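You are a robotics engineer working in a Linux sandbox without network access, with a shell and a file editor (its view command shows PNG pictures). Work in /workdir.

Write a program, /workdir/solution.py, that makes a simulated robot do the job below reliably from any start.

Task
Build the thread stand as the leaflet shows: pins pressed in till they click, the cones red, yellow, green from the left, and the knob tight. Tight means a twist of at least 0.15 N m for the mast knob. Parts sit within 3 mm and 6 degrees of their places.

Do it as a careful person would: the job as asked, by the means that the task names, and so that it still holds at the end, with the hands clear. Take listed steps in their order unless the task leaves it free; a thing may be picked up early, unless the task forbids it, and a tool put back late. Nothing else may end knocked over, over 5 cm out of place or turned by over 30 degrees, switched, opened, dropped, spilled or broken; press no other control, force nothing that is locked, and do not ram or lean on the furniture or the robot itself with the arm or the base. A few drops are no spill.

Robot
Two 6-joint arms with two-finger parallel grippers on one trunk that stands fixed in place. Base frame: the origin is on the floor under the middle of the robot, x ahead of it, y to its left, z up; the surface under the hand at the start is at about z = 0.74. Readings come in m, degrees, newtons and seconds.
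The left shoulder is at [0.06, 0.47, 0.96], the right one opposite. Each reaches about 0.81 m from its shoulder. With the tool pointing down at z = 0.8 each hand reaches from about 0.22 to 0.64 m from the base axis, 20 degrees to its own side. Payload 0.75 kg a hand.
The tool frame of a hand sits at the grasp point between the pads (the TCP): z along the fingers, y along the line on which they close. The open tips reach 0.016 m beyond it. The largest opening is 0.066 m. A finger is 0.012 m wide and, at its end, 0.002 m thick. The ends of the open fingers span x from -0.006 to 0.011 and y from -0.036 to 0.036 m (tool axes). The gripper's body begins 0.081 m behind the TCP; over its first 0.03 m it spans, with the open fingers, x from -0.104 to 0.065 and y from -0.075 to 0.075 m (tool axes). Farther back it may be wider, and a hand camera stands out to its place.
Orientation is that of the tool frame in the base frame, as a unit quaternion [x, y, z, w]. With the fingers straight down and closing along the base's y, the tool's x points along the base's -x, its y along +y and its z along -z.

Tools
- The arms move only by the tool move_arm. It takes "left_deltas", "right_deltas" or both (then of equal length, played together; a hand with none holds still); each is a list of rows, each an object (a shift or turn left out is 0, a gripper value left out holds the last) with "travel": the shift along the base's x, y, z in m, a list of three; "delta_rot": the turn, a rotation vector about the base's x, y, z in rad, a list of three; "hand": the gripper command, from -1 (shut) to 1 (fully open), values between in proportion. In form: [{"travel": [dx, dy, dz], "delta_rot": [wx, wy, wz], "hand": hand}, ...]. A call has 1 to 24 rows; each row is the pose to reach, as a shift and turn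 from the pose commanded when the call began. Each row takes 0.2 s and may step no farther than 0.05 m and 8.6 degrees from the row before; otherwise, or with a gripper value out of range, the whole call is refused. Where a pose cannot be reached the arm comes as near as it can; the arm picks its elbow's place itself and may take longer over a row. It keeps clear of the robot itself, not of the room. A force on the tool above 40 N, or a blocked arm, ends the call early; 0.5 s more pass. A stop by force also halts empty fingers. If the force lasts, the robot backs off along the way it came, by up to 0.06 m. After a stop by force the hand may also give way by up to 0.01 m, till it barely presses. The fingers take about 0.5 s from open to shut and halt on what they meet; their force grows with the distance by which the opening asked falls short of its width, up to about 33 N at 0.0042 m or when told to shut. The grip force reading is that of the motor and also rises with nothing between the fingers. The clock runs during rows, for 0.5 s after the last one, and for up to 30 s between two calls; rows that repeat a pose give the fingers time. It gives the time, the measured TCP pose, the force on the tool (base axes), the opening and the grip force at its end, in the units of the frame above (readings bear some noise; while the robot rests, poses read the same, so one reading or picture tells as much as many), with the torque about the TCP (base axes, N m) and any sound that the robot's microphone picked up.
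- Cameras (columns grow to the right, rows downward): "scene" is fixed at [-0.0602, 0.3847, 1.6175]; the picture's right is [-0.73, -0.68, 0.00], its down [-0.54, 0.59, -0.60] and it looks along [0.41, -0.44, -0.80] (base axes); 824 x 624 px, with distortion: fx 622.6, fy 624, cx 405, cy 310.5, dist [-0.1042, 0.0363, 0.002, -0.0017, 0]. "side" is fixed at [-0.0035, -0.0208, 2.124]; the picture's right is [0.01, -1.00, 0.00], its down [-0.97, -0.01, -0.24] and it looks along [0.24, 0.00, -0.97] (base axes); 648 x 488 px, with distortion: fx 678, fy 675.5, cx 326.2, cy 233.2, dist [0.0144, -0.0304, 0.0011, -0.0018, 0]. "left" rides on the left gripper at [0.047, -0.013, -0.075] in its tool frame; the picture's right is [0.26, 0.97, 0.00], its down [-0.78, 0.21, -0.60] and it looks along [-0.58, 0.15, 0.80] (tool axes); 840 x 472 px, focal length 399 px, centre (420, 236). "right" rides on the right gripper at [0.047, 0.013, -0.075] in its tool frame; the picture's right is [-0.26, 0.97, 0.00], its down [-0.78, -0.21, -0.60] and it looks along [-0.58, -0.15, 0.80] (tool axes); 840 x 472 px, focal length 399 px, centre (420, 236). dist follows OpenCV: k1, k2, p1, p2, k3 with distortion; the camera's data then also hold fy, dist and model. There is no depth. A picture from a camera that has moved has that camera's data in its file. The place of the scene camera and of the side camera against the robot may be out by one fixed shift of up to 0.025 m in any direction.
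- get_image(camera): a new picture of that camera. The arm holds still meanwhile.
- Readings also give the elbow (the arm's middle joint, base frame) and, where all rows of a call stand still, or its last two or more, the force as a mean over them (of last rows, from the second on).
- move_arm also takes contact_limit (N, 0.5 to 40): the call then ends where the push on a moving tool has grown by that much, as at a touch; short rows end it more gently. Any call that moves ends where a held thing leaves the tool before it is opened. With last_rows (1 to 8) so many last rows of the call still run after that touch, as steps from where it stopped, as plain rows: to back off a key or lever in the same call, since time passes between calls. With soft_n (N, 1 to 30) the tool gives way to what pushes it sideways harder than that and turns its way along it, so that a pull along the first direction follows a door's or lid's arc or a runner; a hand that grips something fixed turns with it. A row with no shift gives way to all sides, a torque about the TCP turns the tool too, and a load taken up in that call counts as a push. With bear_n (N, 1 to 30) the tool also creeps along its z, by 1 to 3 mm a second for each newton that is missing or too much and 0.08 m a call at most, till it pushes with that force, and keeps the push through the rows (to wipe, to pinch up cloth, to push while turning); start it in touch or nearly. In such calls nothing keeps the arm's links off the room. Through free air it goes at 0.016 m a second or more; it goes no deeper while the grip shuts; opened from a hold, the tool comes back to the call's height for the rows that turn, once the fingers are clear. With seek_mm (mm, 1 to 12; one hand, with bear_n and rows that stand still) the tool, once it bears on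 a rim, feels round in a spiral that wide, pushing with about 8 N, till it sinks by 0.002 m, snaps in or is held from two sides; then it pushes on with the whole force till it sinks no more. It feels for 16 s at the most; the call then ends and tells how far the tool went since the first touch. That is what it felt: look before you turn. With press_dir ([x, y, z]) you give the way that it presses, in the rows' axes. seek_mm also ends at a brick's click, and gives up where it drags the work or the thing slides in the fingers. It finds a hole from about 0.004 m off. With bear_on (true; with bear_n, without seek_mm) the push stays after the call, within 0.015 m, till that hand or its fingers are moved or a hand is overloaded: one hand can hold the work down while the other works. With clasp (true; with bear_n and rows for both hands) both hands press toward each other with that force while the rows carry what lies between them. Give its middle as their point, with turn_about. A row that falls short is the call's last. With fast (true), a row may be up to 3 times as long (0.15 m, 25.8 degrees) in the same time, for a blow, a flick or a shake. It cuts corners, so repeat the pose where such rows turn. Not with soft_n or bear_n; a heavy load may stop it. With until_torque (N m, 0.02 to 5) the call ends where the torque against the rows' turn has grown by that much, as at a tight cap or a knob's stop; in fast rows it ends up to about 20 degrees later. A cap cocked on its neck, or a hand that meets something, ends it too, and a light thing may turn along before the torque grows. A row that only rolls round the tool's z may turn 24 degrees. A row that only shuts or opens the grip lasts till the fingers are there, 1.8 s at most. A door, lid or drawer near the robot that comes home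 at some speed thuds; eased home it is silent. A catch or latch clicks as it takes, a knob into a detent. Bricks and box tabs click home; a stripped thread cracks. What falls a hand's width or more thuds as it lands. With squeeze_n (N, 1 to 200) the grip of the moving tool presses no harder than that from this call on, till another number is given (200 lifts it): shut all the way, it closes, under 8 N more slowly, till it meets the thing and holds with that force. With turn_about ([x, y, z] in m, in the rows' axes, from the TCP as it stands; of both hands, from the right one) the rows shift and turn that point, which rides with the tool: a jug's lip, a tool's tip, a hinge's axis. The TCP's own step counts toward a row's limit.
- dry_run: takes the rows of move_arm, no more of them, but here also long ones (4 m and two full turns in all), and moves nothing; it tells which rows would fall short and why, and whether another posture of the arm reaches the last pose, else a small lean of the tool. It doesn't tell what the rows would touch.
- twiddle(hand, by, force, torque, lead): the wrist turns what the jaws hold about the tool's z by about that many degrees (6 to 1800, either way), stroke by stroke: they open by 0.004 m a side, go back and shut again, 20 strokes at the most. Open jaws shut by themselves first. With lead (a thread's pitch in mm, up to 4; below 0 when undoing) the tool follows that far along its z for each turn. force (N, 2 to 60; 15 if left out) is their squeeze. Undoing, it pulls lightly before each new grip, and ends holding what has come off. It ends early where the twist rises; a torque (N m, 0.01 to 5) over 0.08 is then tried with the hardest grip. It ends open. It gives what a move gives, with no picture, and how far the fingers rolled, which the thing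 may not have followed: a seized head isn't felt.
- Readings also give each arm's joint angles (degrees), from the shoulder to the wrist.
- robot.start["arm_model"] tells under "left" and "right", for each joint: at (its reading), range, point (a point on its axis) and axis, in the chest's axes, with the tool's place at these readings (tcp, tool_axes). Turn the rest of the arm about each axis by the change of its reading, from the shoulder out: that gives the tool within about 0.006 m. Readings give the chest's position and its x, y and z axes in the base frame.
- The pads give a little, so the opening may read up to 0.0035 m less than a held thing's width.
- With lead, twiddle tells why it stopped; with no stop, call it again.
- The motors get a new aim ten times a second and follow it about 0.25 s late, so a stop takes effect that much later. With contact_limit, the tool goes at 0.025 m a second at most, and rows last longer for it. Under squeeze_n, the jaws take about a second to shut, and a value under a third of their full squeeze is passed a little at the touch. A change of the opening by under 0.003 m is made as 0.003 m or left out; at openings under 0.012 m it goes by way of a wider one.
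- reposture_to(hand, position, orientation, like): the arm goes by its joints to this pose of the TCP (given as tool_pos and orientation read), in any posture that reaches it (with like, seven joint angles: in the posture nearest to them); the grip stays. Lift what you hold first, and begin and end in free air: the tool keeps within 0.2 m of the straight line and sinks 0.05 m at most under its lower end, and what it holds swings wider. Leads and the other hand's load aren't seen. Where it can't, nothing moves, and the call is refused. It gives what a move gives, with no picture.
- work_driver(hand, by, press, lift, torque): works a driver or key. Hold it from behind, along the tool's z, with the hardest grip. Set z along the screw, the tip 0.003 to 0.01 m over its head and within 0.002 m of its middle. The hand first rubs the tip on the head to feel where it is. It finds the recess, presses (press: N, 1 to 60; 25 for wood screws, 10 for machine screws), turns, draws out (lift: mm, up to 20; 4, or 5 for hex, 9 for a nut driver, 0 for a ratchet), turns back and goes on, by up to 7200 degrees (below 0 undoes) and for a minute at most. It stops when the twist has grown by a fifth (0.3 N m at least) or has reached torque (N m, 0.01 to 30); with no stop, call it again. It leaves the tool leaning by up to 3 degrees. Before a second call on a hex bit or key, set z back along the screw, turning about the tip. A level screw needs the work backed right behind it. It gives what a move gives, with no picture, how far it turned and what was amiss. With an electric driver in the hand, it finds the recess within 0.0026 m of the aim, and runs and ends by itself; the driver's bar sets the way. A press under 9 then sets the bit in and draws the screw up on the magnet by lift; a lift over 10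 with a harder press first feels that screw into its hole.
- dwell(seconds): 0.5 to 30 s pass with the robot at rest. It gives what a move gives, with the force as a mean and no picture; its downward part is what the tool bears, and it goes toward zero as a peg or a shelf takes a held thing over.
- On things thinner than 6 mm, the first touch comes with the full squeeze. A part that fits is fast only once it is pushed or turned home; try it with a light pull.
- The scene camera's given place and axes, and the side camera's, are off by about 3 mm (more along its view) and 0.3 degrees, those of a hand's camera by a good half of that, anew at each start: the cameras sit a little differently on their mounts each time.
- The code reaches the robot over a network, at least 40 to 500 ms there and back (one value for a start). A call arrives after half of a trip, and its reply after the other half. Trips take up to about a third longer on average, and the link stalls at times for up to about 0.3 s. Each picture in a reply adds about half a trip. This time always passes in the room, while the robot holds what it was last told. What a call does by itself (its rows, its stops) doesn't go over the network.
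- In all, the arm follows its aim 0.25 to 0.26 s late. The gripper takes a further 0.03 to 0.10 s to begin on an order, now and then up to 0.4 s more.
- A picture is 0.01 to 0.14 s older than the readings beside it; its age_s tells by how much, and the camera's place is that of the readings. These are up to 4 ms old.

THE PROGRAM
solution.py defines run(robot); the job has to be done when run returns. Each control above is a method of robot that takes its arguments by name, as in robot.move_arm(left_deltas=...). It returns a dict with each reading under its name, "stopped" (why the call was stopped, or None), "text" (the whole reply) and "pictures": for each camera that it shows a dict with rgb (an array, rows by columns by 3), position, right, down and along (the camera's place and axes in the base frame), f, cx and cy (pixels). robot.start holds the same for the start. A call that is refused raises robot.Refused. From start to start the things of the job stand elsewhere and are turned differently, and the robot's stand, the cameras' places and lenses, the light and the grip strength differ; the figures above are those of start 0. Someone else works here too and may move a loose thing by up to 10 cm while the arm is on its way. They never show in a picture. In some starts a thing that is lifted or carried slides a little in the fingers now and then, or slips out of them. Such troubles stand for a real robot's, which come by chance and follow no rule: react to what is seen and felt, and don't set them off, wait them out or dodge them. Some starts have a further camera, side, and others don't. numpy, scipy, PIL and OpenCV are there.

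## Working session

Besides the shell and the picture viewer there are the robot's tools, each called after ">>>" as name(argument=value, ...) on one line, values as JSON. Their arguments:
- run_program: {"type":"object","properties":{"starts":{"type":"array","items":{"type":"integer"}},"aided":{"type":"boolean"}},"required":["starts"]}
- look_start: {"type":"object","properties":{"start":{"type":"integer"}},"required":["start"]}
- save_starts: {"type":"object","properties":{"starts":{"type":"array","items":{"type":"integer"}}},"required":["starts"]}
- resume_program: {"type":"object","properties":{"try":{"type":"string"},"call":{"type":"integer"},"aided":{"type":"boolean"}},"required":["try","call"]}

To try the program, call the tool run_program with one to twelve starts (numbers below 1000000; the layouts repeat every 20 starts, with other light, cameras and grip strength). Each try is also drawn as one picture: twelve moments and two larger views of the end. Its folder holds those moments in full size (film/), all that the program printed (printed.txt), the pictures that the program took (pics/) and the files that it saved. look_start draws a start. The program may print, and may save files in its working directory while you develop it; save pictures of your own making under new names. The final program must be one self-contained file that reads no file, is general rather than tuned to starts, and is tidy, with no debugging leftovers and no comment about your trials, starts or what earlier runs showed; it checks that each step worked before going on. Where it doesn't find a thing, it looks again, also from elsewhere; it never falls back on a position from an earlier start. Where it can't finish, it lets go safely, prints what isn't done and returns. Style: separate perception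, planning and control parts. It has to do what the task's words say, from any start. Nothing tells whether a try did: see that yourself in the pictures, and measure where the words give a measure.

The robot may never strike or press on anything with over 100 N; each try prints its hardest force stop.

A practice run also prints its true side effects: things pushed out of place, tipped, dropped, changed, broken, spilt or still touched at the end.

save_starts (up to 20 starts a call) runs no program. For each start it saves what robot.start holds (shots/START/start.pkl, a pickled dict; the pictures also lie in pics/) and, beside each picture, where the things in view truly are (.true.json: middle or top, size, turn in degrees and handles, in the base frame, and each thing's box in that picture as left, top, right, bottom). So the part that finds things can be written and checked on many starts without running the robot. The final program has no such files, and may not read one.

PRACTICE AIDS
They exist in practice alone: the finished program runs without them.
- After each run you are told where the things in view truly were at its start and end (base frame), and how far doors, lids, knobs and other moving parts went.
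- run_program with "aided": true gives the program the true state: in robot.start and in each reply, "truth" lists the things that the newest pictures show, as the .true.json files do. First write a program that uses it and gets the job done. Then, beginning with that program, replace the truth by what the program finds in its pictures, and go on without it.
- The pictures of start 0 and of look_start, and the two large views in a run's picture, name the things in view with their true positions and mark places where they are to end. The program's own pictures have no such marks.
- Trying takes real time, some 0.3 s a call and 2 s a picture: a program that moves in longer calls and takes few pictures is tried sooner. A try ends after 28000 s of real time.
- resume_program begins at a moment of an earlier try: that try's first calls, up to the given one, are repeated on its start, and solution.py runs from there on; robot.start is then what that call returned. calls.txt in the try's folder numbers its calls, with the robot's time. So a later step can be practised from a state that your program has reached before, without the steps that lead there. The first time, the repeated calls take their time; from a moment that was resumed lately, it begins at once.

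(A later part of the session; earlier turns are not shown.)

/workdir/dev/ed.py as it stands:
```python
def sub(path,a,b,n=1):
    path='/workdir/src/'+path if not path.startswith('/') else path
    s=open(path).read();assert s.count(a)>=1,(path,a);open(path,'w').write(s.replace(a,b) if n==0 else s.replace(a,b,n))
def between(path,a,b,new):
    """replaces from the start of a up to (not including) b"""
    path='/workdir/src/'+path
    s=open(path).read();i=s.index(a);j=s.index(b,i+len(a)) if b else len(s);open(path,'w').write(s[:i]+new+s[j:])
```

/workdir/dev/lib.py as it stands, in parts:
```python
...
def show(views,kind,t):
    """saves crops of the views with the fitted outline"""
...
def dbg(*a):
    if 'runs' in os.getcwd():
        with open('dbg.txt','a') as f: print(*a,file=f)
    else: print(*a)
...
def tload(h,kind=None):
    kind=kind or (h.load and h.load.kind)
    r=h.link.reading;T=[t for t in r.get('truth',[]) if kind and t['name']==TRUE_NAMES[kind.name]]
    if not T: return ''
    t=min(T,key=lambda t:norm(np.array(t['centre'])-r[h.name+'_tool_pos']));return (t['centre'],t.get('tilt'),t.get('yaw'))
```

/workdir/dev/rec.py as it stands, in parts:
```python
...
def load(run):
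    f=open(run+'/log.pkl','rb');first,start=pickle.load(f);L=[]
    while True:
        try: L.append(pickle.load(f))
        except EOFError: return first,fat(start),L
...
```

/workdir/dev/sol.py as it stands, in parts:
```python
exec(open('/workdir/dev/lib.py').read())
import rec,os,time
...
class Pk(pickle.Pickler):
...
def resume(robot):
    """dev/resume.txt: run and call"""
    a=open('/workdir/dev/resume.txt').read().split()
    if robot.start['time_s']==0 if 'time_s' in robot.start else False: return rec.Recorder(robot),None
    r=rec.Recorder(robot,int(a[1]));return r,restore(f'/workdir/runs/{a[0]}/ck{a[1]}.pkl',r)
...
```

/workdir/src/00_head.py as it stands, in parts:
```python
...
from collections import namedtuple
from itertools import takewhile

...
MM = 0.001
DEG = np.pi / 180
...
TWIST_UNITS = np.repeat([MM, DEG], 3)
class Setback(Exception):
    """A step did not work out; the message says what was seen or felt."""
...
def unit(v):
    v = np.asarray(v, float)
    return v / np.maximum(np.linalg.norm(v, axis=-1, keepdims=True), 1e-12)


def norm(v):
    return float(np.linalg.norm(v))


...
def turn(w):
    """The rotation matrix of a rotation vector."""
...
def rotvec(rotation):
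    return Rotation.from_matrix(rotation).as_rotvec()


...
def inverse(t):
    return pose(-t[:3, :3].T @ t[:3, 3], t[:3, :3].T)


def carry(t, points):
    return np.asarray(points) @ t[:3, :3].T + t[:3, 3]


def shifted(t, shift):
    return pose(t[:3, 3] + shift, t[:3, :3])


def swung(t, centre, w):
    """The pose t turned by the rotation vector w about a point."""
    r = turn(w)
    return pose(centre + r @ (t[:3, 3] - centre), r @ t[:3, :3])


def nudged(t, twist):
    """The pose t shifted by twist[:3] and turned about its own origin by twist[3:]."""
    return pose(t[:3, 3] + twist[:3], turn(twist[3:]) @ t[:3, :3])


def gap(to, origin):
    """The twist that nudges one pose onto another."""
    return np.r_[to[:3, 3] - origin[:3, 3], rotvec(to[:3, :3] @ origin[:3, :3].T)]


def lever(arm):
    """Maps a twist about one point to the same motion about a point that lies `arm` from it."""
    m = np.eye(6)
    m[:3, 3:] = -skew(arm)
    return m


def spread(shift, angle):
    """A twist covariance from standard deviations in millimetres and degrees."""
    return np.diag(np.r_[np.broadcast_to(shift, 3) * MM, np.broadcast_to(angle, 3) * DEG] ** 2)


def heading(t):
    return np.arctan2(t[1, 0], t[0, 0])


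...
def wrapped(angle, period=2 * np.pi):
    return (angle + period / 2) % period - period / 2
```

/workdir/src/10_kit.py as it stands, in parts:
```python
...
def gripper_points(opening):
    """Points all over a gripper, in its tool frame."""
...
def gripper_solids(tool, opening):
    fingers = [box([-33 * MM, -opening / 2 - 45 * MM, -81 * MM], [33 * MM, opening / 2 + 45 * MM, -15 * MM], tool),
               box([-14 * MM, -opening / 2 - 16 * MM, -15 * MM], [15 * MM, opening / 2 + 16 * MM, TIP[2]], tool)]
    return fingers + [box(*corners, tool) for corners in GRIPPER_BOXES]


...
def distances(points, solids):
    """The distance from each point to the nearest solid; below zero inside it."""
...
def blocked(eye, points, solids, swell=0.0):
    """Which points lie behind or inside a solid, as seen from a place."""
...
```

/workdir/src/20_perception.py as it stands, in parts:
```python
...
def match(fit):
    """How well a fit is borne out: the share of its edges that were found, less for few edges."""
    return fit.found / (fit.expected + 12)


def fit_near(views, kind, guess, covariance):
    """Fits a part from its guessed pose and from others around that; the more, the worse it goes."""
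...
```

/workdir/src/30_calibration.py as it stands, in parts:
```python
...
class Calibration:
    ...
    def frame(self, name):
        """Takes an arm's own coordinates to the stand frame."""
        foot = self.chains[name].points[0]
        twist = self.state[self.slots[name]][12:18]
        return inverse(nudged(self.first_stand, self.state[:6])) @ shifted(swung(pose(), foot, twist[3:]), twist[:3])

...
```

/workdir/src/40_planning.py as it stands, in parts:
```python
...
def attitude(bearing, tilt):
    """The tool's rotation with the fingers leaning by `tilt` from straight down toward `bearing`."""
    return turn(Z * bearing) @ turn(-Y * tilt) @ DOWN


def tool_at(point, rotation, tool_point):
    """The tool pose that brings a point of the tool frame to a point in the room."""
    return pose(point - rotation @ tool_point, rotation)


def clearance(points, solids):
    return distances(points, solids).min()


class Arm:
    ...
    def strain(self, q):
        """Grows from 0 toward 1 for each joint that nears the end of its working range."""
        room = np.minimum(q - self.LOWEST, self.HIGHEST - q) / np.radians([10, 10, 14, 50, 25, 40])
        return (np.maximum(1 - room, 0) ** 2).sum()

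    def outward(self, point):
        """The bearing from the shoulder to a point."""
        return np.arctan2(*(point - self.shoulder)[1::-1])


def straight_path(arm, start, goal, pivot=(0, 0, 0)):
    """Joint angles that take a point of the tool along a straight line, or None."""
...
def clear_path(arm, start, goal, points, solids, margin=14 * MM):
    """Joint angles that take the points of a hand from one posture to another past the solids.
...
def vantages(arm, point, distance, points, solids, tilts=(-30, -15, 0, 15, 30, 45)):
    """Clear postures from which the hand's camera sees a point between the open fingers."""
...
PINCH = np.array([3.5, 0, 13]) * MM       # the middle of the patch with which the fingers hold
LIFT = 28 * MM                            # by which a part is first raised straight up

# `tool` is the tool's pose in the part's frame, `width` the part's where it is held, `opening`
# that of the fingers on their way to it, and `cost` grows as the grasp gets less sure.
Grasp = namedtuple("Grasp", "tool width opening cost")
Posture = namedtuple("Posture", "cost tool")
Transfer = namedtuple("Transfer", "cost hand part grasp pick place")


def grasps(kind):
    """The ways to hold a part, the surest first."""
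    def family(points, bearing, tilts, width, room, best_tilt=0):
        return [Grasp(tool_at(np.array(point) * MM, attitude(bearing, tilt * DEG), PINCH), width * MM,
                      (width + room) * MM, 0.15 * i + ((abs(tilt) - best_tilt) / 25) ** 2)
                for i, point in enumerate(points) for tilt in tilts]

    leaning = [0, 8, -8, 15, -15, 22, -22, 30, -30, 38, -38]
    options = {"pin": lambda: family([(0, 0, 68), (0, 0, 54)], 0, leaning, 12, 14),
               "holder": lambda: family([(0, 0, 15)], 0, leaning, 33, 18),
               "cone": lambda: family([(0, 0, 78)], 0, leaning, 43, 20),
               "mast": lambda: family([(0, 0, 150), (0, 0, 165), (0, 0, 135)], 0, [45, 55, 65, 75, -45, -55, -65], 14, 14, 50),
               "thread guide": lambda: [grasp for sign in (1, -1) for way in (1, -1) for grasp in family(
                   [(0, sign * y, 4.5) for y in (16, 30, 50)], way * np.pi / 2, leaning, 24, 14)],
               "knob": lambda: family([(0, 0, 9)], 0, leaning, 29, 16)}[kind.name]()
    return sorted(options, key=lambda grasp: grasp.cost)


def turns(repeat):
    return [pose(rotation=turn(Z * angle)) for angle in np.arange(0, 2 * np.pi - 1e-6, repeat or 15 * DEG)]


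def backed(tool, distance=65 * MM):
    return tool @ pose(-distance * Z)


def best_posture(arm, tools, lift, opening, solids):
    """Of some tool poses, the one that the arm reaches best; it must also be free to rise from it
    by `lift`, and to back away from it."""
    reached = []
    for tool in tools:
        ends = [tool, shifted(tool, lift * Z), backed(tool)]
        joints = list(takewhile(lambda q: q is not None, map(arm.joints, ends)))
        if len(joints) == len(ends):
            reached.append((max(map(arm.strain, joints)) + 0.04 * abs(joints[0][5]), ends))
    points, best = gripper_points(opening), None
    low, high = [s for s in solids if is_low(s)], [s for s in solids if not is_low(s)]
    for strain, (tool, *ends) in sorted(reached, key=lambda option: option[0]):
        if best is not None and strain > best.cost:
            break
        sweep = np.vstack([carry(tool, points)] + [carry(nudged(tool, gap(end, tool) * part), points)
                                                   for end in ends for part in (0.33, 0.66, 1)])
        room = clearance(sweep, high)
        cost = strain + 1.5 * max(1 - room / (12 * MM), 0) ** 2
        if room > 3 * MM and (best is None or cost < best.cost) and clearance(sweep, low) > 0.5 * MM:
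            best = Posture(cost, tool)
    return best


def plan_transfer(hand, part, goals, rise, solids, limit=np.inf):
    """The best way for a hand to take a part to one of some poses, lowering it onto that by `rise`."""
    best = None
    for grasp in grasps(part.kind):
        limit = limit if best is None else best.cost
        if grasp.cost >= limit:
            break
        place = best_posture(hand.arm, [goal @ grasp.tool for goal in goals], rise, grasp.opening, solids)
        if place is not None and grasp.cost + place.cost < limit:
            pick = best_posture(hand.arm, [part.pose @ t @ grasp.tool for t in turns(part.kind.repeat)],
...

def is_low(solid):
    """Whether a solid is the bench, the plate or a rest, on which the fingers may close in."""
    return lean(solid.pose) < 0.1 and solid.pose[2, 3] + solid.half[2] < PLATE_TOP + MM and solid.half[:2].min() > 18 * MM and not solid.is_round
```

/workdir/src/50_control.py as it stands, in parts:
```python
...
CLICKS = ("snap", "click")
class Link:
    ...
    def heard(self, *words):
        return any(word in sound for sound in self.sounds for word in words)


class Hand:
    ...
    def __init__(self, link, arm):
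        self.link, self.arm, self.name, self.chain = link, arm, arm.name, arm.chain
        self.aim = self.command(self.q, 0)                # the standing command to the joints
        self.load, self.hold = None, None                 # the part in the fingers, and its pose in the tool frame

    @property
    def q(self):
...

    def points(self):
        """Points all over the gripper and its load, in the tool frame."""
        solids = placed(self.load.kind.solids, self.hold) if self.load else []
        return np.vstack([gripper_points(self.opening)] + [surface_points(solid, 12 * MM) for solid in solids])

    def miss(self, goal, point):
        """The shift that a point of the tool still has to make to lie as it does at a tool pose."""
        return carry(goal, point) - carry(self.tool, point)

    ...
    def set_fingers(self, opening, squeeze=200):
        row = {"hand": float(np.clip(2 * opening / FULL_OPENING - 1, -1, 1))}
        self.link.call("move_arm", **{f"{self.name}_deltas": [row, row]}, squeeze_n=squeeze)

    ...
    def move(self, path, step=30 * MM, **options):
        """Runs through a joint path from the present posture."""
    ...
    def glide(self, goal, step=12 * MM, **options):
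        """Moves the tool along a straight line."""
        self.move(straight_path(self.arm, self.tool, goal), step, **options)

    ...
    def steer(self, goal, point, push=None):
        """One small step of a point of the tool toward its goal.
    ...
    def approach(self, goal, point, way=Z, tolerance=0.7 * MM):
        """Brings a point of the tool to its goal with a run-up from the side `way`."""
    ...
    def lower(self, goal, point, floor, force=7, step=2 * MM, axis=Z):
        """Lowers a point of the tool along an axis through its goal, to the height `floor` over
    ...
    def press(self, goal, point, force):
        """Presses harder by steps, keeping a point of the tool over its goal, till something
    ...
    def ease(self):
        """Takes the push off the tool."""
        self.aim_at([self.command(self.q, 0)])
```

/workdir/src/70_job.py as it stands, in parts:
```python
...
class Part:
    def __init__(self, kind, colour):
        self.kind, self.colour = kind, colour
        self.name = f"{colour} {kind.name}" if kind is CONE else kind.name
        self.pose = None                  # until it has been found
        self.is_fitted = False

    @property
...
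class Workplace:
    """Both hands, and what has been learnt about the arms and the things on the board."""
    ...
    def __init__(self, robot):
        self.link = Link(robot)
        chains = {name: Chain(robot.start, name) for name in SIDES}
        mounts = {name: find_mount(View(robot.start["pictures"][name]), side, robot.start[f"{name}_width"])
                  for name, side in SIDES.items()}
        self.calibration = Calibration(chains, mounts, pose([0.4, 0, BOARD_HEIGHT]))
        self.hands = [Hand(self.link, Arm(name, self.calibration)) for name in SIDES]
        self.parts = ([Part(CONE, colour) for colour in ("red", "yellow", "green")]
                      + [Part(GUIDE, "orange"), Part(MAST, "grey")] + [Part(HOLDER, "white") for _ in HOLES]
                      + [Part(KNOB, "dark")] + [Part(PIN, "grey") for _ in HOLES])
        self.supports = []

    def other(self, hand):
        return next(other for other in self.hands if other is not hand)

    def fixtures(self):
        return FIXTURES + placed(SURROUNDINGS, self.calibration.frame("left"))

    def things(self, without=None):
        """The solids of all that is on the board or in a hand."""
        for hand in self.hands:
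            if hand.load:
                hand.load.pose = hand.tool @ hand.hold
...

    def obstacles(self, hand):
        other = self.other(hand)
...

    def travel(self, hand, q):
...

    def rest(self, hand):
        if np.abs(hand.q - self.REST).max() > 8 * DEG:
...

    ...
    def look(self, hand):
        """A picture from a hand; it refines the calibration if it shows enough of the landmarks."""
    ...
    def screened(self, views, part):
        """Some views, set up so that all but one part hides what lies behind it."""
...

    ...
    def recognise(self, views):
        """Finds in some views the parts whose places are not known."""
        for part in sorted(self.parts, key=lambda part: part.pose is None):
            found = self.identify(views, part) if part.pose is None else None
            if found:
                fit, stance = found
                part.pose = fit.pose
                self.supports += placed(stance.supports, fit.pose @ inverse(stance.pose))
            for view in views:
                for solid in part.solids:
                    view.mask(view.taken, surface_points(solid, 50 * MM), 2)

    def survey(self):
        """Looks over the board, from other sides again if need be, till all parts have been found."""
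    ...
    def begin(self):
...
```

```bash
cd /workdir; python - <<'E'
import sys;sys.path.insert(0,'/workdir/dev')
from ed import *
between('40_planning.py','# `tool` is the tool','def grasps','''# `tool` is the tool's pose in the part's frame, `width` the part's where it is held, `opening`
# that of the fingers on their way to it, and `cost` grows as the grasp gets less sure.
Grasp = namedtuple("Grasp", "tool width opening cost")
Posture = namedtuple("Posture", "cost tool")
Transfer = namedtuple("Transfer", "cost hand part grasp pick place seat")


class Seat(namedtuple("Seat", "base offset depth repeat swing", defaults=[0])):
    """Where a part is to be put: the part that it goes on (or None) and its pose on that, how far
    it is lowered from the first touch, the turn after which it sits the same (0 for any), and how
    far the hand must be free to turn it either way."""

    @property
    def pose(self):
        return self.offset if self.base is None else self.base.pose @ self.offset

    @property
    def place(self):
        return self.pose[:3, 3]

    @property
    def axis(self):
        return self.base.pose[:3, 2] if self.base else Z

    def turned(self, t, angle):
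        return swung(t, self.place, self.axis * angle)

    def poses(self):
        return [self.turned(self.pose, angle) for angle in turns(self.repeat)]

    def nearest(self, near):
        """The way of sitting here that is nearest to a pose."""
        angle = rotvec(near[:3, :3] @ self.pose[:3, :3].T) @ self.axis
        return self.turned(self.pose, angle - wrapped(angle, self.repeat) if self.repeat else angle)

    def tool(self, hand):
        """The tool pose with which a hand's load sits here."""
        return self.nearest(hand.tool @ hand.hold) @ inverse(hand.hold)

    def moves(self, tool):
        """The poses that a hand must reach from one in which it holds a part here."""
        swings = [self.turned(tool, sign * self.swing) for sign in (1, -1) if self.swing]
        return [shifted(tool, (self.depth + HOVER) * self.axis), backed(tool)] + swings


''')
sub('40_planning.py','''LIFT = 28 * MM                            # by which a part is first raised straight up
''','''LIFT = 28 * MM                            # by which a part is first raised straight up
HOVER = 14 * MM                           # over the height at which a part would first touch
''')
between('40_planning.py','def turns(','def is_low','''def turns(repeat):
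    return np.arange(0, 2 * np.pi - 1e-6, repeat or 15 * DEG)


def backed(tool, distance=65 * MM):
    return tool @ pose(-distance * Z)


def best_posture(arm, tools, moves, opening, solids):
    """Of some tool poses, the one that the arm reaches best and from which it is free to make some moves."""
    reached = []
    for tool in (tool for tool in tools if tool[2, 2] < -0.1):
        ends = [tool, *moves(tool)] if arm.joints(tool) is not None else [tool]
        joints = list(takewhile(lambda q: q is not None, map(arm.joints, ends)))
        if len(joints) == len(ends):
            reached.append((max(map(arm.strain, joints)) + 0.04 * abs(joints[0][5]), ends))
    points, best = gripper_points(opening), None
    low, high = [s for s in solids if is_low(s)], [s for s in solids if not is_low(s)]
    for strain, (tool, *ends) in sorted(reached, key=lambda option: option[0]):
        if best is not None and strain > best.cost:
            break
        sweep = np.vstack([carry(tool, points)] + [carry(nudged(tool, gap(end, tool) * part), points)
                                                   for end in ends for part in (0.33, 0.66, 1)])
        room = clearance(sweep, high)
        cost = strain + 1.5 * max(1 - room / (12 * MM), 0) ** 2
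        if room > 3 * MM and (best is None or cost < best.cost) and clearance(sweep, low) > 0.5 * MM:
            best = Posture(cost, tool)
    return best


def plan_transfer(hand, part, seat, solids, limit=np.inf):
    """The best way for a hand to take a part to a seat, if there is one that costs less than a limit."""
    best, goals = None, seat.poses()
    starts = [part.pose @ pose(rotation=turn(Z * angle)) for angle in turns(part.kind.repeat)]
    for grasp in grasps(part.kind):
        if grasp.cost >= limit:
            break
        place = best_posture(hand.arm, [goal @ grasp.tool for goal in goals], seat.moves, grasp.opening, solids)
        if place is not None and grasp.cost + place.cost < limit:
            pick = best_posture(hand.arm, [start @ grasp.tool for start in starts],
                                lambda tool: [shifted(tool, part.lift * Z), backed(tool)], grasp.opening, solids)
            if pick is not None and grasp.cost + place.cost + pick.cost < limit:
                limit = grasp.cost + place.cost + pick.cost
                best = Transfer(limit, hand, part, grasp, pick.tool, place.tool, seat)
    return best


def swing_range(arm, tool, seat, opening, solids):
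    """The angles to which a hand can turn about a seat's axis, anticlockwise and clockwise."""
    def is_free(angle):
        turned = seat.turned(tool, angle)
        q = arm.joints(turned)
        return (q is not None and arm.strain(q) < 1.2
                and clearance(carry(turned, gripper_points(opening)), solids) > 8 * MM)

    return [sign * max([15 * DEG, *takewhile(lambda angle: is_free(sign * angle), np.radians(range(20, 81, 5)))])
            for sign in (1, -1)]


''')
sub('40_planning.py','''    best, goals = None, seat.poses()''','''    best, goals = None, seat.poses()''')
# workplace
sub('70_job.py','''        self.is_fitted = False
''','''        self.lift = LIFT                  # by which it has to be raised to come free
''')
sub('70_job.py','''        self.supports = []
''','''        self.supports, self.fitted = [], []

    def loose(self, kind, colour=None):
        return [part for part in self.parts
                if part.kind is kind and colour in (None, part.colour) and part not in self.fitted]
''')
sub('70_job.py','''                part.pose = fit.pose
''','''                part.pose, part.lift = fit.pose, LIFT
''')
sub('50_control.py','''        self.load, self.hold = None, None                 # the part in the fingers, and its pose in the tool frame
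''','''        self.load, self.hold = None, None                 # the part in the fingers, and its pose in the tool frame
        self.grasp = None
''')
sub('50_control.py','''    def points(self):''','''    def grips(self, grasp):
        return -5 * MM < self.opening - grasp.width < 5 * MM

    def points(self):''')
E
cat > src/80_steps.py <<'E'


# ==================================================================================================
# Handling parts
# ==================================================================================================

SQUEEZE = {"cone": 20}                    # newtons, for what does not bear the full grip


def doubt_about(point, part, shift, angle, frame=np.eye(4)):
    """The covariance of a part's pose if it may have shifted, and turned about a point, along a frame's axes."""
    to_part = lever(part.place - point) @ np.kron(np.eye(2), frame[:3, :3])
    return to_part @ spread(shift, angle) @ to_part.T


def sight(work, views, part, doubt):
    """Looks for a part near where it is thought to be; notes its pose and tells whether it is there."""
    fit = fit_near(work.screened(views, part), part.kind, part.pose, doubt)
    dbg("   sight", part.name, round(match(fit), 2), fit.expected, gap(fit.pose, part.pose) / TWIST_UNITS, [int(v.is_placed) for v in views], show(views, part.kind, fit.pose))  # DEBUG
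    if match(fit) > 0.45:
        part.pose = fit.pose
    return match(fit) > 0.45


def confirm(work, views, part, doubt):
    """Measures a part that no hand holds, and gives it up for lost if it is not there."""
    if not sight(work, views, part, doubt):
        part.pose = None
        raise Setback(f"the {part.name} is not where it should be")


def pick(work, transfer):
    """Takes a close look at a part, grips it and lifts it."""
    hand, part, grasp = transfer.hand, transfer.part, transfer.grasp
    in_part = inverse(part.pose) @ transfer.pick
    work.rest(work.other(hand))
    hand.set_fingers(FULL_OPENING)
    work.travel(hand, hand.arm.joints(backed(transfer.pick), 3 * DEG))
    confirm(work, [work.look(hand)], part, spread([2, 2, 0.4], [0.3, 0.3, 2]))
    tool = part.pose @ in_part
    hand.set_fingers(grasp.opening)
    hand.glide(backed(tool, 50 * MM))
    hand.approach(tool, PINCH, -tool[:3, 2], 1.5 * MM)
    hand.set_fingers(0, SQUEEZE.get(part.kind.name, 200))
    dbg("   width", hand.opening, "hold err", gap(inverse(hand.tool) @ part.pose, inverse(in_part)) / TWIST_UNITS)  # DEBUG
    if not hand.grips(grasp):
        part.pose = None
        raise Setback(f"the fingers closed to {hand.opening / MM:.0f} mm on the {part.name}")
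    hold = inverse(hand.tool) @ part.pose
    hand.load, hand.grasp, hand.hold = part, grasp, shifted(hold, (inverse(in_part) - hold)[1, 3] * Y)
    hand.glide(shifted(hand.tool, part.lift * Z), 7 * MM)


def watch(work, hand, targets, tools, count=2):
    """Pictures by the other hand, from different sides, of some points beside a hand's working poses."""
    watcher = work.other(hand)
    watcher.set_fingers(FULL_OPENING)
    swollen = [s._replace(half=s.half + 12 * MM) for tool in tools for s in gripper_solids(tool, FULL_OPENING)]
    body = gripper_solids(tools[0], hand.opening)
    screens = [s._replace(half=s.half - 2 * MM) for s in work.things(hand.load) + body[:1] + body[2:]]
    screens = [s for s in screens if distances(targets, [s]).min() > 0]
    middle, across, sights, views = np.mean(targets, axis=0), tools[0][:3, 1], [], []

    def merit(v):
        way = unit(middle - v.eye)
        flat = unit(way[:2])
        fresh = 1 - abs(flat @ sights[0]) ** 2 if sights else abs(flat @ unit(across[:2]))
        return (3 * np.mean(~blocked(v.eye, targets, screens)) + 1.5 * fresh - 1.2 * abs(way[2] + 0.3)
                - 5 * norm(middle - v.eye) - watcher.arm.strain(v.q))

    choice = [v for distance in (0.17, 0.21, 0.26, 0.33) for v in vantages(
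        watcher.arm, middle, distance, watcher.points(), work.things() + swollen, (0, 15, 30, 45))]
    for _ in range(count):
        for best in sorted(choice, key=merit, reverse=True)[:8]:
            path = clear_path(watcher.arm, watcher.q, best.q, watcher.points(), work.obstacles(watcher))
            if path is not None:
                watcher.move(path, 42 * MM)
                views.append(work.look(watcher))
                sights.append(unit((middle - best.eye)[:2]))
                break
    if not views:
        raise Setback(f"the {watcher.name} hand finds no place to watch from")
    return views


def bring(work, hand, seat, tool):
    """Carries a part to over its seat, and measures how it lies in the fingers and where the seat is."""
    part, moves = hand.load, seat.moves(tool)
    work.travel(hand, hand.arm.joints(moves[0], 3 * DEG))
    targets = seat.place + np.outer(seat.depth + np.array([1, 6, 14, 22, 30]) * MM, seat.axis)
    views = watch(work, hand, targets, [*moves, tool]) + [work.look(hand)]
    doubt = doubt_about(carry(hand.tool, PINCH), part, [3, 0.6, 3], [1.2, 5, 1.2], hand.tool)
    if not (sight(work, views, part, doubt) or sight(work, views, part, 9 * doubt)):
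        raise Setback(f"the {part.name} does not show in the fingers")
    hand.hold = inverse(hand.tool) @ part.pose
    if seat.base:
        sight(work, views, seat.base, spread(0.6, 0.7))


def search_offsets(count):
    """Level offsets around a place, the nearest first."""
    return [0.6 * MM * np.sqrt(i) * turn(Z * 2.4 * i) @ X for i in range(count)]


def enter(hand, seat, lead, force, slack=0.7 * MM):
    """Lowers a held part by `lead` past the first touch, trying beside the spot if it meets a rim.

    Returns the tool pose for the seated part.
    """
    point, target = hand.hold[:3, 3], seat.tool(hand)
    for offset in search_offsets(8):
        goal = shifted(target, offset)
        hand.approach(shifted(goal, (seat.depth + 3 * MM) * seat.axis), point, tolerance=slack)
        dbg("    peck", offset / MM, -hand.miss(goal, point) / MM, hand.force)  # DEBUG
        if hand.lower(goal, point, seat.depth - lead, force, axis=seat.axis) < seat.depth - lead:
            return goal
        hand.ease()
    raise Setback(f"the {hand.load.name} does not go on")


def let_go(hand, seat):
    """Opens the fingers and backs them off the part."""
    part = hand.load
    hand.ease()
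    part.pose, part.lift, hand.load = hand.tool @ hand.hold, max(seat.depth + HOVER, LIFT), None
    hand.set_fingers(hand.grasp.opening)
    hand.glide(backed(hand.tool))
    hand.set_fingers(FULL_OPENING)


def inspect(work, part, guess, doubt):
    """Measures a part that has just been let go, with both hands' cameras."""
    part.pose = guess
    confirm(work, [work.look(hand) for hand in work.hands], part, doubt)


def check_seated(part, seat):
    error = gap(part.pose, seat.nearest(part.pose))
    dbg("   seated", error / TWIST_UNITS)  # DEBUG
    if norm(error[:3]) > 3.5 * MM or norm(error[3:]) > 5.5 * DEG:
        raise Setback(f"the {part.name} is {norm(error[:3]) / MM:.1f} mm and "
                      f"{norm(error[3:]) / DEG:.0f} degrees from its place")


def set_down(work, hand, seat, tool):
    """Sets a held part down on a flat place, and measures how it has come to rest."""
    part = hand.load
    work.travel(hand, hand.arm.joints(shifted(tool, LIFT * Z), 3 * DEG))
    hand.glide(shifted(tool, 10 * MM * Z), 8 * MM)
    hand.lower(tool, hand.hold[:3, 3], -10 * MM, 4, 3 * MM)
    let_go(hand, seat)
    part.pose = shifted(part.pose, (seat.place - part.place) * Z)
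    confirm(work, [work.look(hand)], part, spread([2, 2, 0.6], 2))


# ---- the ways of fitting ---------------------------------------------------------------------------

def press_home(work, pin, seat):
    """Presses on the top of a pin with shut fingertips, and tells whether it clicked."""
    top = carry(pin.pose, PIN_LENGTH * Z)
    options = []
    for hand in work.hands:
        for tilt in np.radians([-3, 3, 8, 15, 22, 30]):
            point = TIP + 4 * MM * X * np.clip((tilt + 3 * DEG) / (8 * DEG), 0, 1)
            tool = tool_at(top, attitude(hand.arm.outward(top), tilt), point)
            posture = best_posture(hand.arm, [tool], lambda t: [shifted(t, LIFT * Z)], 0, work.things(pin))
            if posture:
                options.append((posture.cost + ((tilt + 3 * DEG) / (20 * DEG)) ** 2, hand, tool, point))
    if not options:
        raise Setback("no hand reaches the top of the pin")
    _, hand, tool, point = min(options, key=lambda option: option[0])
    dbg("   press_home", hand.name, hand.arm.joints(tool) / DEG)  # DEBUG
    work.rest(work.other(hand))
    hand.set_fingers(0)
    work.travel(hand, hand.arm.joints(shifted(tool, LIFT * Z), 3 * DEG))
    hand.approach(shifted(tool, 3.5 * MM * Z), point)
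    work.link.sounds.clear()
    if abs(hand.lower(tool, point, -3 * MM, 4)) < 3 * MM:
        hand.press(shifted(hand.tool, (seat.place - top) * [1, 1, 0]), point, 35)
    hand.ease()
    hand.glide(shifted(hand.tool, LIFT * Z), 8 * MM)
    hand.set_fingers(FULL_OPENING)
    views = [work.look(hand)] + watch(work, hand, carry(pin.pose, np.outer([20, 40, 60, 80], Z) * MM), [hand.tool], 1)
    confirm(work, views, pin, doubt_about(pin.place, pin, [0.5, 0.5, 3], 2.5))
    return work.link.heard(*CLICKS)


def fit_pin(work, hand, seat):
    """Wedges a pin in its hole, and then presses it home."""
    pin = hand.load
    work.link.sounds.clear()
    goal = enter(hand, seat, 3.6 * MM, 13)
    hand.lower(goal, hand.hold[:3, 3], 5.3 * MM, 12)
    clicked = work.link.heard(*CLICKS)
    let_go(hand, seat)
    inspect(work, pin, shifted(seat.nearest(pin.pose), (0 if clicked else 4.5) * MM * Z), spread([0.5, 0.5, 1.5], 2.5))
    if not (clicked or any(press_home(work, pin, seat) for _ in range(3))):
        raise Setback("the pin does not click")


def slide_on(work, hand, seat):
    """Lowers a part onto a pin, or into the socket, till it rests."""
    part = hand.load
    goal = enter(hand, seat, 9 * MM, 5, {"cone": 4 * MM, "holder": 1.2 * MM}.get(part.kind.name, 0.7 * MM))
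    hand.lower(goal, hand.hold[:3, 3], -6 * MM, 5, 6 * MM, seat.axis)
    let_go(hand, seat)
    inspect(work, part, seat.nearest(part.pose), spread([1, 1, 3], 2))


def fit_guide(work, hand, seat):
    """Threads the guide over the stud, and then works it onto the square stub."""
    guide, point, stub = hand.load, hand.hold[:3, 3], MAST_STUB - MAST_SHOULDER
    target = enter(hand, seat, 7 * MM, 4)
    for offset in search_offsets(12):
        goal = shifted(target, offset)
        if offset.any():
            hand.glide(shifted(goal, (stub + 8 * MM) * Z), 5 * MM)
        if hand.lower(goal, point, -3 * MM, 4, axis=seat.axis) < stub / 2:
            break
    let_go(hand, seat)
    inspect(work, guide, guide.pose, spread([1, 1, 2], 2))


def screw_on(work, hand, seat):
    """Sets the knob on the stud and turns it, stroke by stroke, till it is tight."""
    knob, opening, grip = hand.load, hand.grasp.opening, carry(hand.hold, KNOB_HEIGHT / 2 * Z)
    tool = enter(hand, seat, 4 * MM, 4)
    height = hand.lower(tool, hand.hold[:3, 3], 0, 4, axis=seat.axis)
    others = [s for part in work.fitted if part.kind is CONE for s in part.solids] + work.fixtures()
    start, end = swing_range(hand.arm, tool, seat, opening, others)
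    dbg("   arc", start / DEG, end / DEG, height / MM)  # DEBUG

    def swing(angle, step, **options):
        goal = shifted(seat.turned(tool, angle), max(height, 0) * seat.axis)
        hand.move(straight_path(hand.arm, hand.tool, goal, grip), step, **options)
        return goal

    def stroke(step):
        """Turns the knob clockwise, and tells whether the torque has risen."""
        try:
            swing(end, step, until_torque=TIGHT)
        except Stopped as stop:
            if "torque" not in str(stop):
                raise
            return True
        return False

    def regrip():
        hand.set_fingers(opening)
        goal = swing(start, 40 * MM)
        for _ in range(3):
            if norm(hand.miss(goal, grip)) > 2.5 * MM:
                hand.steer(goal, grip)
        hand.set_fingers(0)
        if not hand.grips(hand.grasp):
            raise Setback("the fingers have lost the knob")

    knob.pose, hand.load, stops = seat.pose, None, 0
    for _ in range(int(MOST_TURNS * 2 * np.pi / (start - end))):
        stops = stops + 1 if stroke(12 * MM if stops else 35 * MM) else 0
        dbg("    stroke", stops, round(height / MM, 1), work.link.reading[hand.name + "_wrist_torque"], -hand.miss(tool, grip) / MM, tload(hand, KNOB), tload(hand, GUIDE))  # DEBUG
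        if stops == 2:
            break
        height -= PITCH * (start - end) / (2 * np.pi)
        regrip()
    else:
        raise Setback("the knob does not get tight")
    if work.link.heard("crack"):
        raise Setback("the knob's thread has cracked")
    guide = work.fitted[-1]
    if sight(work, [work.look(h) for h in work.hands], guide, spread(2, 2)):
        back = np.clip(-heading(guide.pose), 0, 4 * DEG)          # tightening turns the mast in its socket
        hand.move(straight_path(hand.arm, hand.tool, seat.turned(hand.tool, back), grip))
    hand.set_fingers(opening)
    hand.glide(backed(hand.tool))
    hand.set_fingers(FULL_OPENING)
    views = [work.look(h) for h in work.hands]
    sight(work, views, seat.base, spread(1, 1))
    knob.pose = seat.pose
    confirm(work, views, knob, spread(1.5, 2))


TIGHT = 0.24                              # N m; well over what is asked, since the torque is read coarsely
PITCH, MOST_TURNS = 1 * MM, 14
E
cat > src/90_run.py <<'E'


# ==================================================================================================
# The job
# ==================================================================================================

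ATTEMPTS = 8
EASY = 1.2                                # the cost of a transfer that needs no second thought


def leaflet(fitted):
    """The leaflet's steps in their order: the kind of part, its colour, its seat and how it is fitted."""
    for hole in HOLES:
        yield PIN, None, Seat(None, pose(hole - PEG_LENGTH * Z), PEG_LENGTH, 0), fit_pin
    over_pins = [Seat(pin, pose(PEG_LENGTH * Z), PIN_LENGTH - PEG_LENGTH, 0) for pin in fitted[:3]]
    for seat in over_pins:
        yield HOLDER, None, seat, slide_on
    for seat, colour in zip(over_pins, ("red", "yellow", "green")):
        yield CONE, colour, seat, slide_on
    yield MAST, None, Seat(None, pose(SOCKET * [1, 1, 0] + PLATE_TOP * Z), SOCKET[2] - PLATE_TOP, np.pi / 2), slide_on
    mast, stud = next(part for part in fitted if part.kind is MAST), MAST_LENGTH - MAST_SHOULDER
    square = turn(-Z * (heading(mast.pose) - 0.3 * wrapped(heading(mast.pose), np.pi / 2)))
    yield GUIDE, None, Seat(mast, pose(MAST_SHOULDER * Z, square), stud, 2 * np.pi), fit_guide
    yield KNOB, None, Seat(mast, pose((MAST_SHOULDER + GUIDE_HEIGHT) * Z), stud - GUIDE_HEIGHT, 0, 30 * DEG), screw_on


def choose_transfer(work, parts, seat, limit=np.inf):
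    """The best hand, part and grasp for bringing one of some parts to a seat."""
    best = None
    for part in parts:
        solids = work.things(part)
        for hand in sorted(work.hands, key=lambda hand: norm(hand.arm.shoulder - part.place)):
            best = plan_transfer(hand, part, seat, solids, limit) or best
            limit = limit if best is None else best.cost
    return best


def free_places(work, part, count=4):
    """Places on the board, clear of other things, that both arms reach as well as can be."""
    x, y = np.meshgrid(np.arange(-0.13, 0.14, 0.01), np.arange(-0.35, 0.35, 0.01))
    places = np.c_[x.ravel(), y.ravel(), np.full(x.size, 5 * MM)]
    size = max(s.half[0] for s in part.kind.solids)
    places = places[distances(places, work.things(part)[1:]) > size + 14 * MM] * [1, 1, 0]
    chosen = []
    for place in sorted(places, key=lambda place: max(norm(hand.arm.shoulder - place) for hand in work.hands)):
        if len(chosen) < count and all(norm(place - other) > 35 * MM for other in chosen):
            chosen.append(place)
    return chosen


def choose_relay(work, parts, seat, limit):
    """A transfer to a free place from which a part is brought to its seat more easily, or None."""
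    best = None
    for part in (part for part in parts if part.kind in (HOLDER, CONE, KNOB)):
        for place in free_places(work, part):
            stop, actual = Seat(None, pose(place), 0, 0), part.pose
            part.pose = stop.pose
            onward = choose_transfer(work, [part], seat, limit)
            part.pose = actual
            first = onward and choose_transfer(work, [part], stop, limit - onward.cost)
            if first:
                best, limit = first, first.cost + onward.cost
    return best


def fetch(work, parts, seat):
    """Picks up the best placed of some parts, by way of the other hand if that is surer."""
    transfer = choose_transfer(work, parts, seat)
    if transfer is None or transfer.cost > EASY:
        relay = choose_relay(work, parts, seat, transfer.cost - EASY / 2 if transfer else np.inf)
        if relay:
            dbg("  relay", transfer and transfer.cost, relay.cost, relay.seat.place)  # DEBUG
            pick(work, relay)
            set_down(work, relay.hand, relay.seat, relay.place)
            transfer = choose_transfer(work, [relay.part], seat)
    if transfer is None:
        raise Setback(f"no hand can bring the {parts[0].name} to its place")
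    dbg("  fetch", transfer.part.name, transfer.hand.name, round(transfer.cost, 2), round(transfer.grasp.cost, 2), transfer.hand.arm.joints(transfer.place) / DEG)  # DEBUG
    pick(work, transfer)
    return transfer


def regroup(work):
    """After a setback, draws the hands back and looks for whatever has got lost."""
    for hand in work.hands:
        if hand.load and not hand.grips(hand.grasp):
            hand.load.pose, hand.load = None, None
        if not hand.load:
            hand.set_fingers(min(max(hand.opening + 14 * MM, 26 * MM), FULL_OPENING))
        if carry(hand.tool, TIP)[2] < 0.24:
            hand.glide(shifted(hand.tool, 30 * MM * Z) if hand.load else backed(hand.tool, 50 * MM))
    if any(part.pose is None for part in work.parts):
        for hand in work.hands:
            hand.set_fingers(FULL_OPENING)
        work.survey()


def fit(work, parts, seat, method):
    """Fits one of some parts, trying again after setbacks, and returns it."""
    transfer = None
    for attempt in range(ATTEMPTS):
        try:
            if attempt:
                regroup(work)
            if transfer is None or transfer.hand.load is None:
                transfer = fetch(work, parts, seat)
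            bring(work, transfer.hand, seat, transfer.place)
            method(work, transfer.hand, seat)
            check_seated(transfer.part, seat)
            return transfer.part
        except Setback as setback:
            print(f"Setback: {setback}")
            dbg("  SETBACK", setback)  # DEBUG
    raise Setback(f"the {parts[0].name} could not be fitted")


def build(work):
    for kind, colour, seat, method in islice(leaflet(work.fitted), len(work.fitted), None):
        dbg("STEP", len(work.fitted), kind.name, getattr(work.link.robot, "n", ""), work.link.reading["time_s"])  # DEBUG
        checkpoint(work)  # DEBUG
        work.fitted.append(fit(work, work.loose(kind, colour), seat, method))


def run(robot):
    work = Workplace(robot)
    try:
        work.begin()
        build(work)
        print("The thread stand is built.")
    except Setback as setback:
        missing = [part.name for part in work.parts if part not in work.fitted]
        print(f"Not finished, as {setback}. Not fitted: {', '.join(missing)}.")
    for hand in work.hands:
        work.rest(hand)
E
sed -i 's/^from itertools import takewhile/from itertools import islice, takewhile/' src/00_head.py
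cat >> dev/lib.py <<'E'
def checkpoint(w):
    import sol
    if 'runs' in os.getcwd() and hasattr(w.link.robot,'n'): sol.Pk(open(f'ck{w.link.robot.n}.pkl','wb')).dump(w)
E
cat > dev/exp.py <<'E'
import sys;sys.path.insert(0,'/workdir/dev')
import sol
from sol import *
def run(robot):
    robot,w=resume(robot)
    if w is None: return sol.run(robot)
    w.link.reading={**w.link.reading,**robot.start};build(w)
    for hand in w.hands: w.rest(hand)
E
python -c "
import sys;sys.path.insert(0,'/workdir/dev')
from sol import *"
```

```text
(no output)
```

>>> run_program(starts=[1,2,10,11], aided=true)

```text
start 1: the program ran to its end; ended at 1278 s after 722 calls; force stops 0; side effects: none; picture: runs/034_start1/film.png
truly, at the start (base frame, m): cone holder middle [0.383, -0.179, 0.764], turned 46.0 degrees; serger cone middle [0.377, 0.23, 0.801], turned 69.0 degrees; cone holder middle [0.345, -0.24, 0.764], turned -90.0 degrees; serger cone middle [0.42, 0.357, 0.801], turned -14.0 degrees; cone holder middle [0.345, -0.31, 0.764], turned -90.0 degrees; serger cone middle [0.264, 0.259, 0.801], turned -84.0 degrees; square mast middle [0.43, -0.238, 0.766], turned 0.0 degrees; thread guide middle [0.509, -0.235, 0.763], turned 90.0 degrees; spool pin middle [0.27, -0.17, 0.795], turned -90.0 degrees; spool pin middle [0.27, -0.23, 0.795], turned -90.0 degrees; spool pin middle [0.27, -0.29, 0.795], turned -90.0 degrees; mast knob middle [0.343, 0.333, 0.757], turned 59.0 degrees; stand base middle [0.372, 0.03, 0.772], turned -90.0 degrees; cone stand board middle [0.38, 0.03, 0.751], turned -90.0 degrees; thread stand leaflet middle [0.625, 0.03, 0.883], turned -90.0 degrees
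truly, at the end (base frame, m): cone holder middle [0.353, 0.029, 0.78], turned 104.0 degrees; serger cone middle [0.355, 0.114, 0.817], turned 54.0 degrees; cone holder middle [0.353, 0.114, 0.78], turned -64.0 degrees; serger cone middle [0.353, 0.028, 0.817], turned -60.0 degrees; cone holder middle [0.353, -0.055, 0.78], turned -74.0 degrees; serger cone middle [0.352, -0.056, 0.817], turned -38.0 degrees; square mast middle [0.415, 0.03, 0.868], turned 0.0 degrees; thread guide middle [0.509, -0.235, 0.763], turned 90.0 degrees; spool pin middle [0.352, 0.115, 0.798], turned -152.0 degrees; spool pin middle [0.352, 0.03, 0.798], turned -17.0 degrees; spool pin middle [0.352, -0.055, 0.798], turned -74.0 degrees; mast knob middle [0.343, 0.333, 0.757], turned 59.0 degrees; orange t-shirt middle [0.371, 0.576, 0.777], its own corners (two of the hem, then the upper outer ends) [[0.375, 0.497, 0.746], [0.367, 0.569, 0.746], [0.469, 0.625, 0.746], [0.294, 0.521, 0.746]], the middle of its top edge [0.394, 0.66, 0.75], 20% lying open; dryer basket middle [0.38, 0.573, 0.785], turned 0.0 degrees
Setback: no hand can bring the thread guide to its place
Setback: no hand can bring the thread guide to its place
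Setback: the left arm has no way to its goal
Setback: the left arm has no way to its goal
Setback: the left arm has no way to its goal
Setback: the left arm has no way to its goal
Setback: the left arm has no way to its goal
Setback: the left arm has no way to its goal
Not finished, as the thread guide could not be fitted. Not fitted: thread guide, knob.

start 2: the program ran to its end; ended at 1255 s after 813 calls; force stops 0; side effects: none; picture: runs/034_start2/film.png
truly, at the start (base frame, m): cone holder middle [0.382, -0.091, 0.764], turned 100.0 degrees; serger cone middle [0.468, 0.26, 0.801], turned 82.0 degrees; cone holder middle [0.303, -0.29, 0.764], turned 126.0 degrees; serger cone middle [0.485, 0.384, 0.801], turned 158.0 degrees; cone holder middle [0.416, -0.18, 0.764], turned -155.0 degrees; serger cone middle [0.34, 0.3, 0.801], turned -90.0 degrees; square mast middle [0.48, -0.188, 0.766], turned 1.0 degrees; thread guide middle [0.559, -0.185, 0.763], turned 90.0 degrees; spool pin middle [0.32, -0.12, 0.795], turned -90.0 degrees; spool pin middle [0.32, -0.18, 0.795], turned -90.0 degrees; spool pin middle [0.32, -0.24, 0.795], turned -90.0 degrees; mast knob middle [0.396, 0.372, 0.757], turned 105.0 degrees; stand base middle [0.422, 0.08, 0.772], turned -90.0 degrees; cone stand board middle [0.43, 0.08, 0.751], turned -90.0 degrees; thread stand leaflet middle [0.675, 0.08, 0.883], turned -90.0 degrees
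truly, at the end (base frame, m): cone holder middle [0.403, 0.164, 0.78], turned 90.0 degrees; serger cone middle [0.404, 0.164, 0.817], turned 68.0 degrees; cone holder middle [0.403, -0.005, 0.78], turned 17.0 degrees; serger cone middle [0.404, 0.078, 0.817], turned 128.0 degrees; cone holder middle [0.403, 0.079, 0.78], turned -173.0 degrees; serger cone middle [0.404, -0.006, 0.817], turned -43.0 degrees; square mast middle [0.465, 0.08, 0.868], turned 90.0 degrees; thread guide middle [0.559, -0.185, 0.763], turned 90.0 degrees; spool pin middle [0.402, 0.165, 0.798], turned -15.0 degrees; spool pin middle [0.402, 0.08, 0.798], turned -133.0 degrees; spool pin middle [0.402, -0.005, 0.798], turned -75.0 degrees; mast knob middle [0.396, 0.372, 0.757], turned 105.0 degrees; orange t-shirt middle [0.421, 0.626, 0.777], its own corners (two of the hem, then the upper outer ends) [[0.425, 0.547, 0.746], [0.417, 0.619, 0.746], [0.519, 0.675, 0.746], [0.344, 0.571, 0.746]], the middle of its top edge [0.444, 0.71, 0.75], 20% lying open; dryer basket middle [0.43, 0.623, 0.785], turned 0.0 degrees
Setback: the yellow cone is 6.8 mm and 1 degrees from its place
Setback: no hand can bring the thread guide to its place
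Setback: no hand can bring the thread guide to its place
Setback: no hand can bring the thread guide to its place
Setback: no hand can bring the thread guide to its place
Setback: no hand can bring the thread guide to its place
Setback: no hand can bring the thread guide to its place
Setback: no hand can bring the thread guide to its place
Setback: no hand can bring the thread guide to its place
Not finished, as the thread guide could not be fitted. Not fitted: thread guide, knob.

start 10: the program ran to its end; ended at 1158 s after 768 calls; force stops 0; side effects: none; picture: runs/034_start10/film.png
truly, at the start (base frame, m): cone holder middle [0.422, -0.213, 0.764], turned 138.0 degrees; serger cone middle [0.43, 0.247, 0.801], turned 130.0 degrees; cone holder middle [0.43, -0.277, 0.764], turned -74.0 degrees; serger cone middle [0.52, 0.29, 0.801], turned -90.0 degrees; cone holder middle [0.397, -0.349, 0.764], turned -90.0 degrees; serger cone middle [0.32, 0.192, 0.801], turned -147.0 degrees; square mast middle [0.48, -0.288, 0.766], turned -2.0 degrees; thread guide middle [0.559, -0.285, 0.763], turned 90.0 degrees; spool pin middle [0.32, -0.22, 0.795], turned -90.0 degrees; spool pin middle [0.32, -0.28, 0.795], turned -90.0 degrees; spool pin middle [0.32, -0.34, 0.795], turned -90.0 degrees; mast knob middle [0.33, 0.29, 0.757], turned -90.0 degrees; stand base middle [0.422, -0.02, 0.772], turned -90.0 degrees; cone stand board middle [0.43, -0.02, 0.751], turned -90.0 degrees; thread stand leaflet middle [0.675, -0.02, 0.883], turned -90.0 degrees
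truly, at the end (base frame, m): cone holder middle [0.403, 0.065, 0.78], turned 75.0 degrees; serger cone middle [0.404, 0.064, 0.817], turned 116.0 degrees; cone holder middle [0.403, -0.02, 0.78], turned -166.0 degrees; serger cone middle [0.404, -0.022, 0.817], turned -136.0 degrees; cone holder middle [0.403, -0.104, 0.78], turned -44.0 degrees; serger cone middle [0.404, -0.104, 0.817], turned -177.0 degrees; square mast middle [0.465, -0.02, 0.868], turned 0.0 degrees; thread guide middle [0.559, -0.285, 0.763], turned 90.0 degrees; spool pin middle [0.402, 0.065, 0.798], turned -18.0 degrees; spool pin middle [0.403, -0.02, 0.798], turned -45.0 degrees; spool pin middle [0.403, -0.105, 0.798], turned -76.0 degrees; mast knob middle [0.33, 0.29, 0.757], turned -90.0 degrees; orange t-shirt middle [0.421, 0.526, 0.777], its own corners (two of the hem, then the upper outer ends) [[0.425, 0.447, 0.746], [0.417, 0.519, 0.746], [0.519, 0.575, 0.746], [0.344, 0.471, 0.746]], the middle of its top edge [0.444, 0.61, 0.75], 20% lying open; dryer basket middle [0.43, 0.523, 0.785], turned 0.0 degrees
Setback: no hand can bring the thread guide to its place
Setback: no hand can bring the thread guide to its place
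Setback: no hand can bring the thread guide to its place
Setback: no hand can bring the thread guide to its place
Setback: no hand can bring the thread guide to its place
Setback: no hand can bring the thread guide to its place
Setback: no hand can bring the thread guide to its place
Setback: no hand can bring the thread guide to its place
Not finished, as the thread guide could not be fitted. Not fitted: thread guide, knob.

start 11: the program ran to its end; ended at 1431 s after 856 calls; force stops 0; side effects: none; picture: runs/034_start11/film.png
truly, at the start (base frame, m): cone holder middle [0.345, -0.12, 0.764], turned -90.0 degrees; serger cone middle [0.419, 0.291, 0.801], turned -167.0 degrees; cone holder middle [0.345, -0.19, 0.764], turned -90.0 degrees; serger cone middle [0.462, 0.405, 0.801], turned -63.0 degrees; cone holder middle [0.315, -0.273, 0.764], turned -100.0 degrees; serger cone middle [0.276, 0.315, 0.801], turned 171.0 degrees; square mast middle [0.43, -0.188, 0.766], turned -1.0 degrees; thread guide middle [0.509, -0.185, 0.763], turned 90.0 degrees; spool pin middle [0.27, -0.12, 0.795], turned -90.0 degrees; spool pin middle [0.27, -0.18, 0.795], turned -90.0 degrees; spool pin middle [0.27, -0.24, 0.795], turned -90.0 degrees; mast knob middle [0.334, 0.401, 0.757], turned 39.0 degrees; stand base middle [0.372, 0.08, 0.772], turned -90.0 degrees; cone stand board middle [0.38, 0.08, 0.751], turned -90.0 degrees; thread stand leaflet middle [0.625, 0.08, 0.883], turned -90.0 degrees
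truly, at the end (base frame, m): cone holder middle [0.353, 0.08, 0.78], turned -168.0 degrees; serger cone middle [0.354, 0.164, 0.817], turned 178.0 degrees; cone holder middle [0.353, 0.165, 0.78], turned -45.0 degrees; serger cone middle [0.354, 0.079, 0.817], turned -107.0 degrees; cone holder middle [0.353, -0.004, 0.78], turned -75.0 degrees; serger cone middle [0.353, -0.005, 0.817], turned -129.0 degrees; square mast middle [0.415, 0.08, 0.868], turned 89.0 degrees; thread guide middle [0.509, -0.185, 0.763], turned 90.0 degrees; spool pin middle [0.352, 0.165, 0.798], turned -104.0 degrees; spool pin middle [0.352, 0.08, 0.798], turned -152.0 degrees; spool pin middle [0.352, -0.005, 0.798], turned -76.0 degrees; mast knob middle [0.334, 0.401, 0.757], turned 39.0 degrees; orange t-shirt middle [0.371, 0.626, 0.777], its own corners (two of the hem, then the upper outer ends) [[0.375, 0.547, 0.746], [0.367, 0.619, 0.746], [0.469, 0.675, 0.746], [0.294, 0.571, 0.746]], the middle of its top edge [0.394, 0.71, 0.75], 20% lying open; dryer basket middle [0.38, 0.623, 0.785], turned 0.0 degrees
Setback: the yellow cone is 4.2 mm and 1 degrees from its place
Setback: the yellow cone is 5.8 mm and 1 degrees from its place
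Setback: no hand can bring the thread guide to its place
Setback: no hand can bring the thread guide to its place
Setback: no hand can bring the thread guide to its place
Setback: no hand can bring the thread guide to its place
Setback: no hand can bring the thread guide to its place
Setback: no hand can bring the thread guide to its place
Setback: no hand can bring the thread guide to its place
Setback: no hand can bring the thread guide to its place
Not finished, as the thread guide could not be fitted. Not fitted: thread guide, knob.
```

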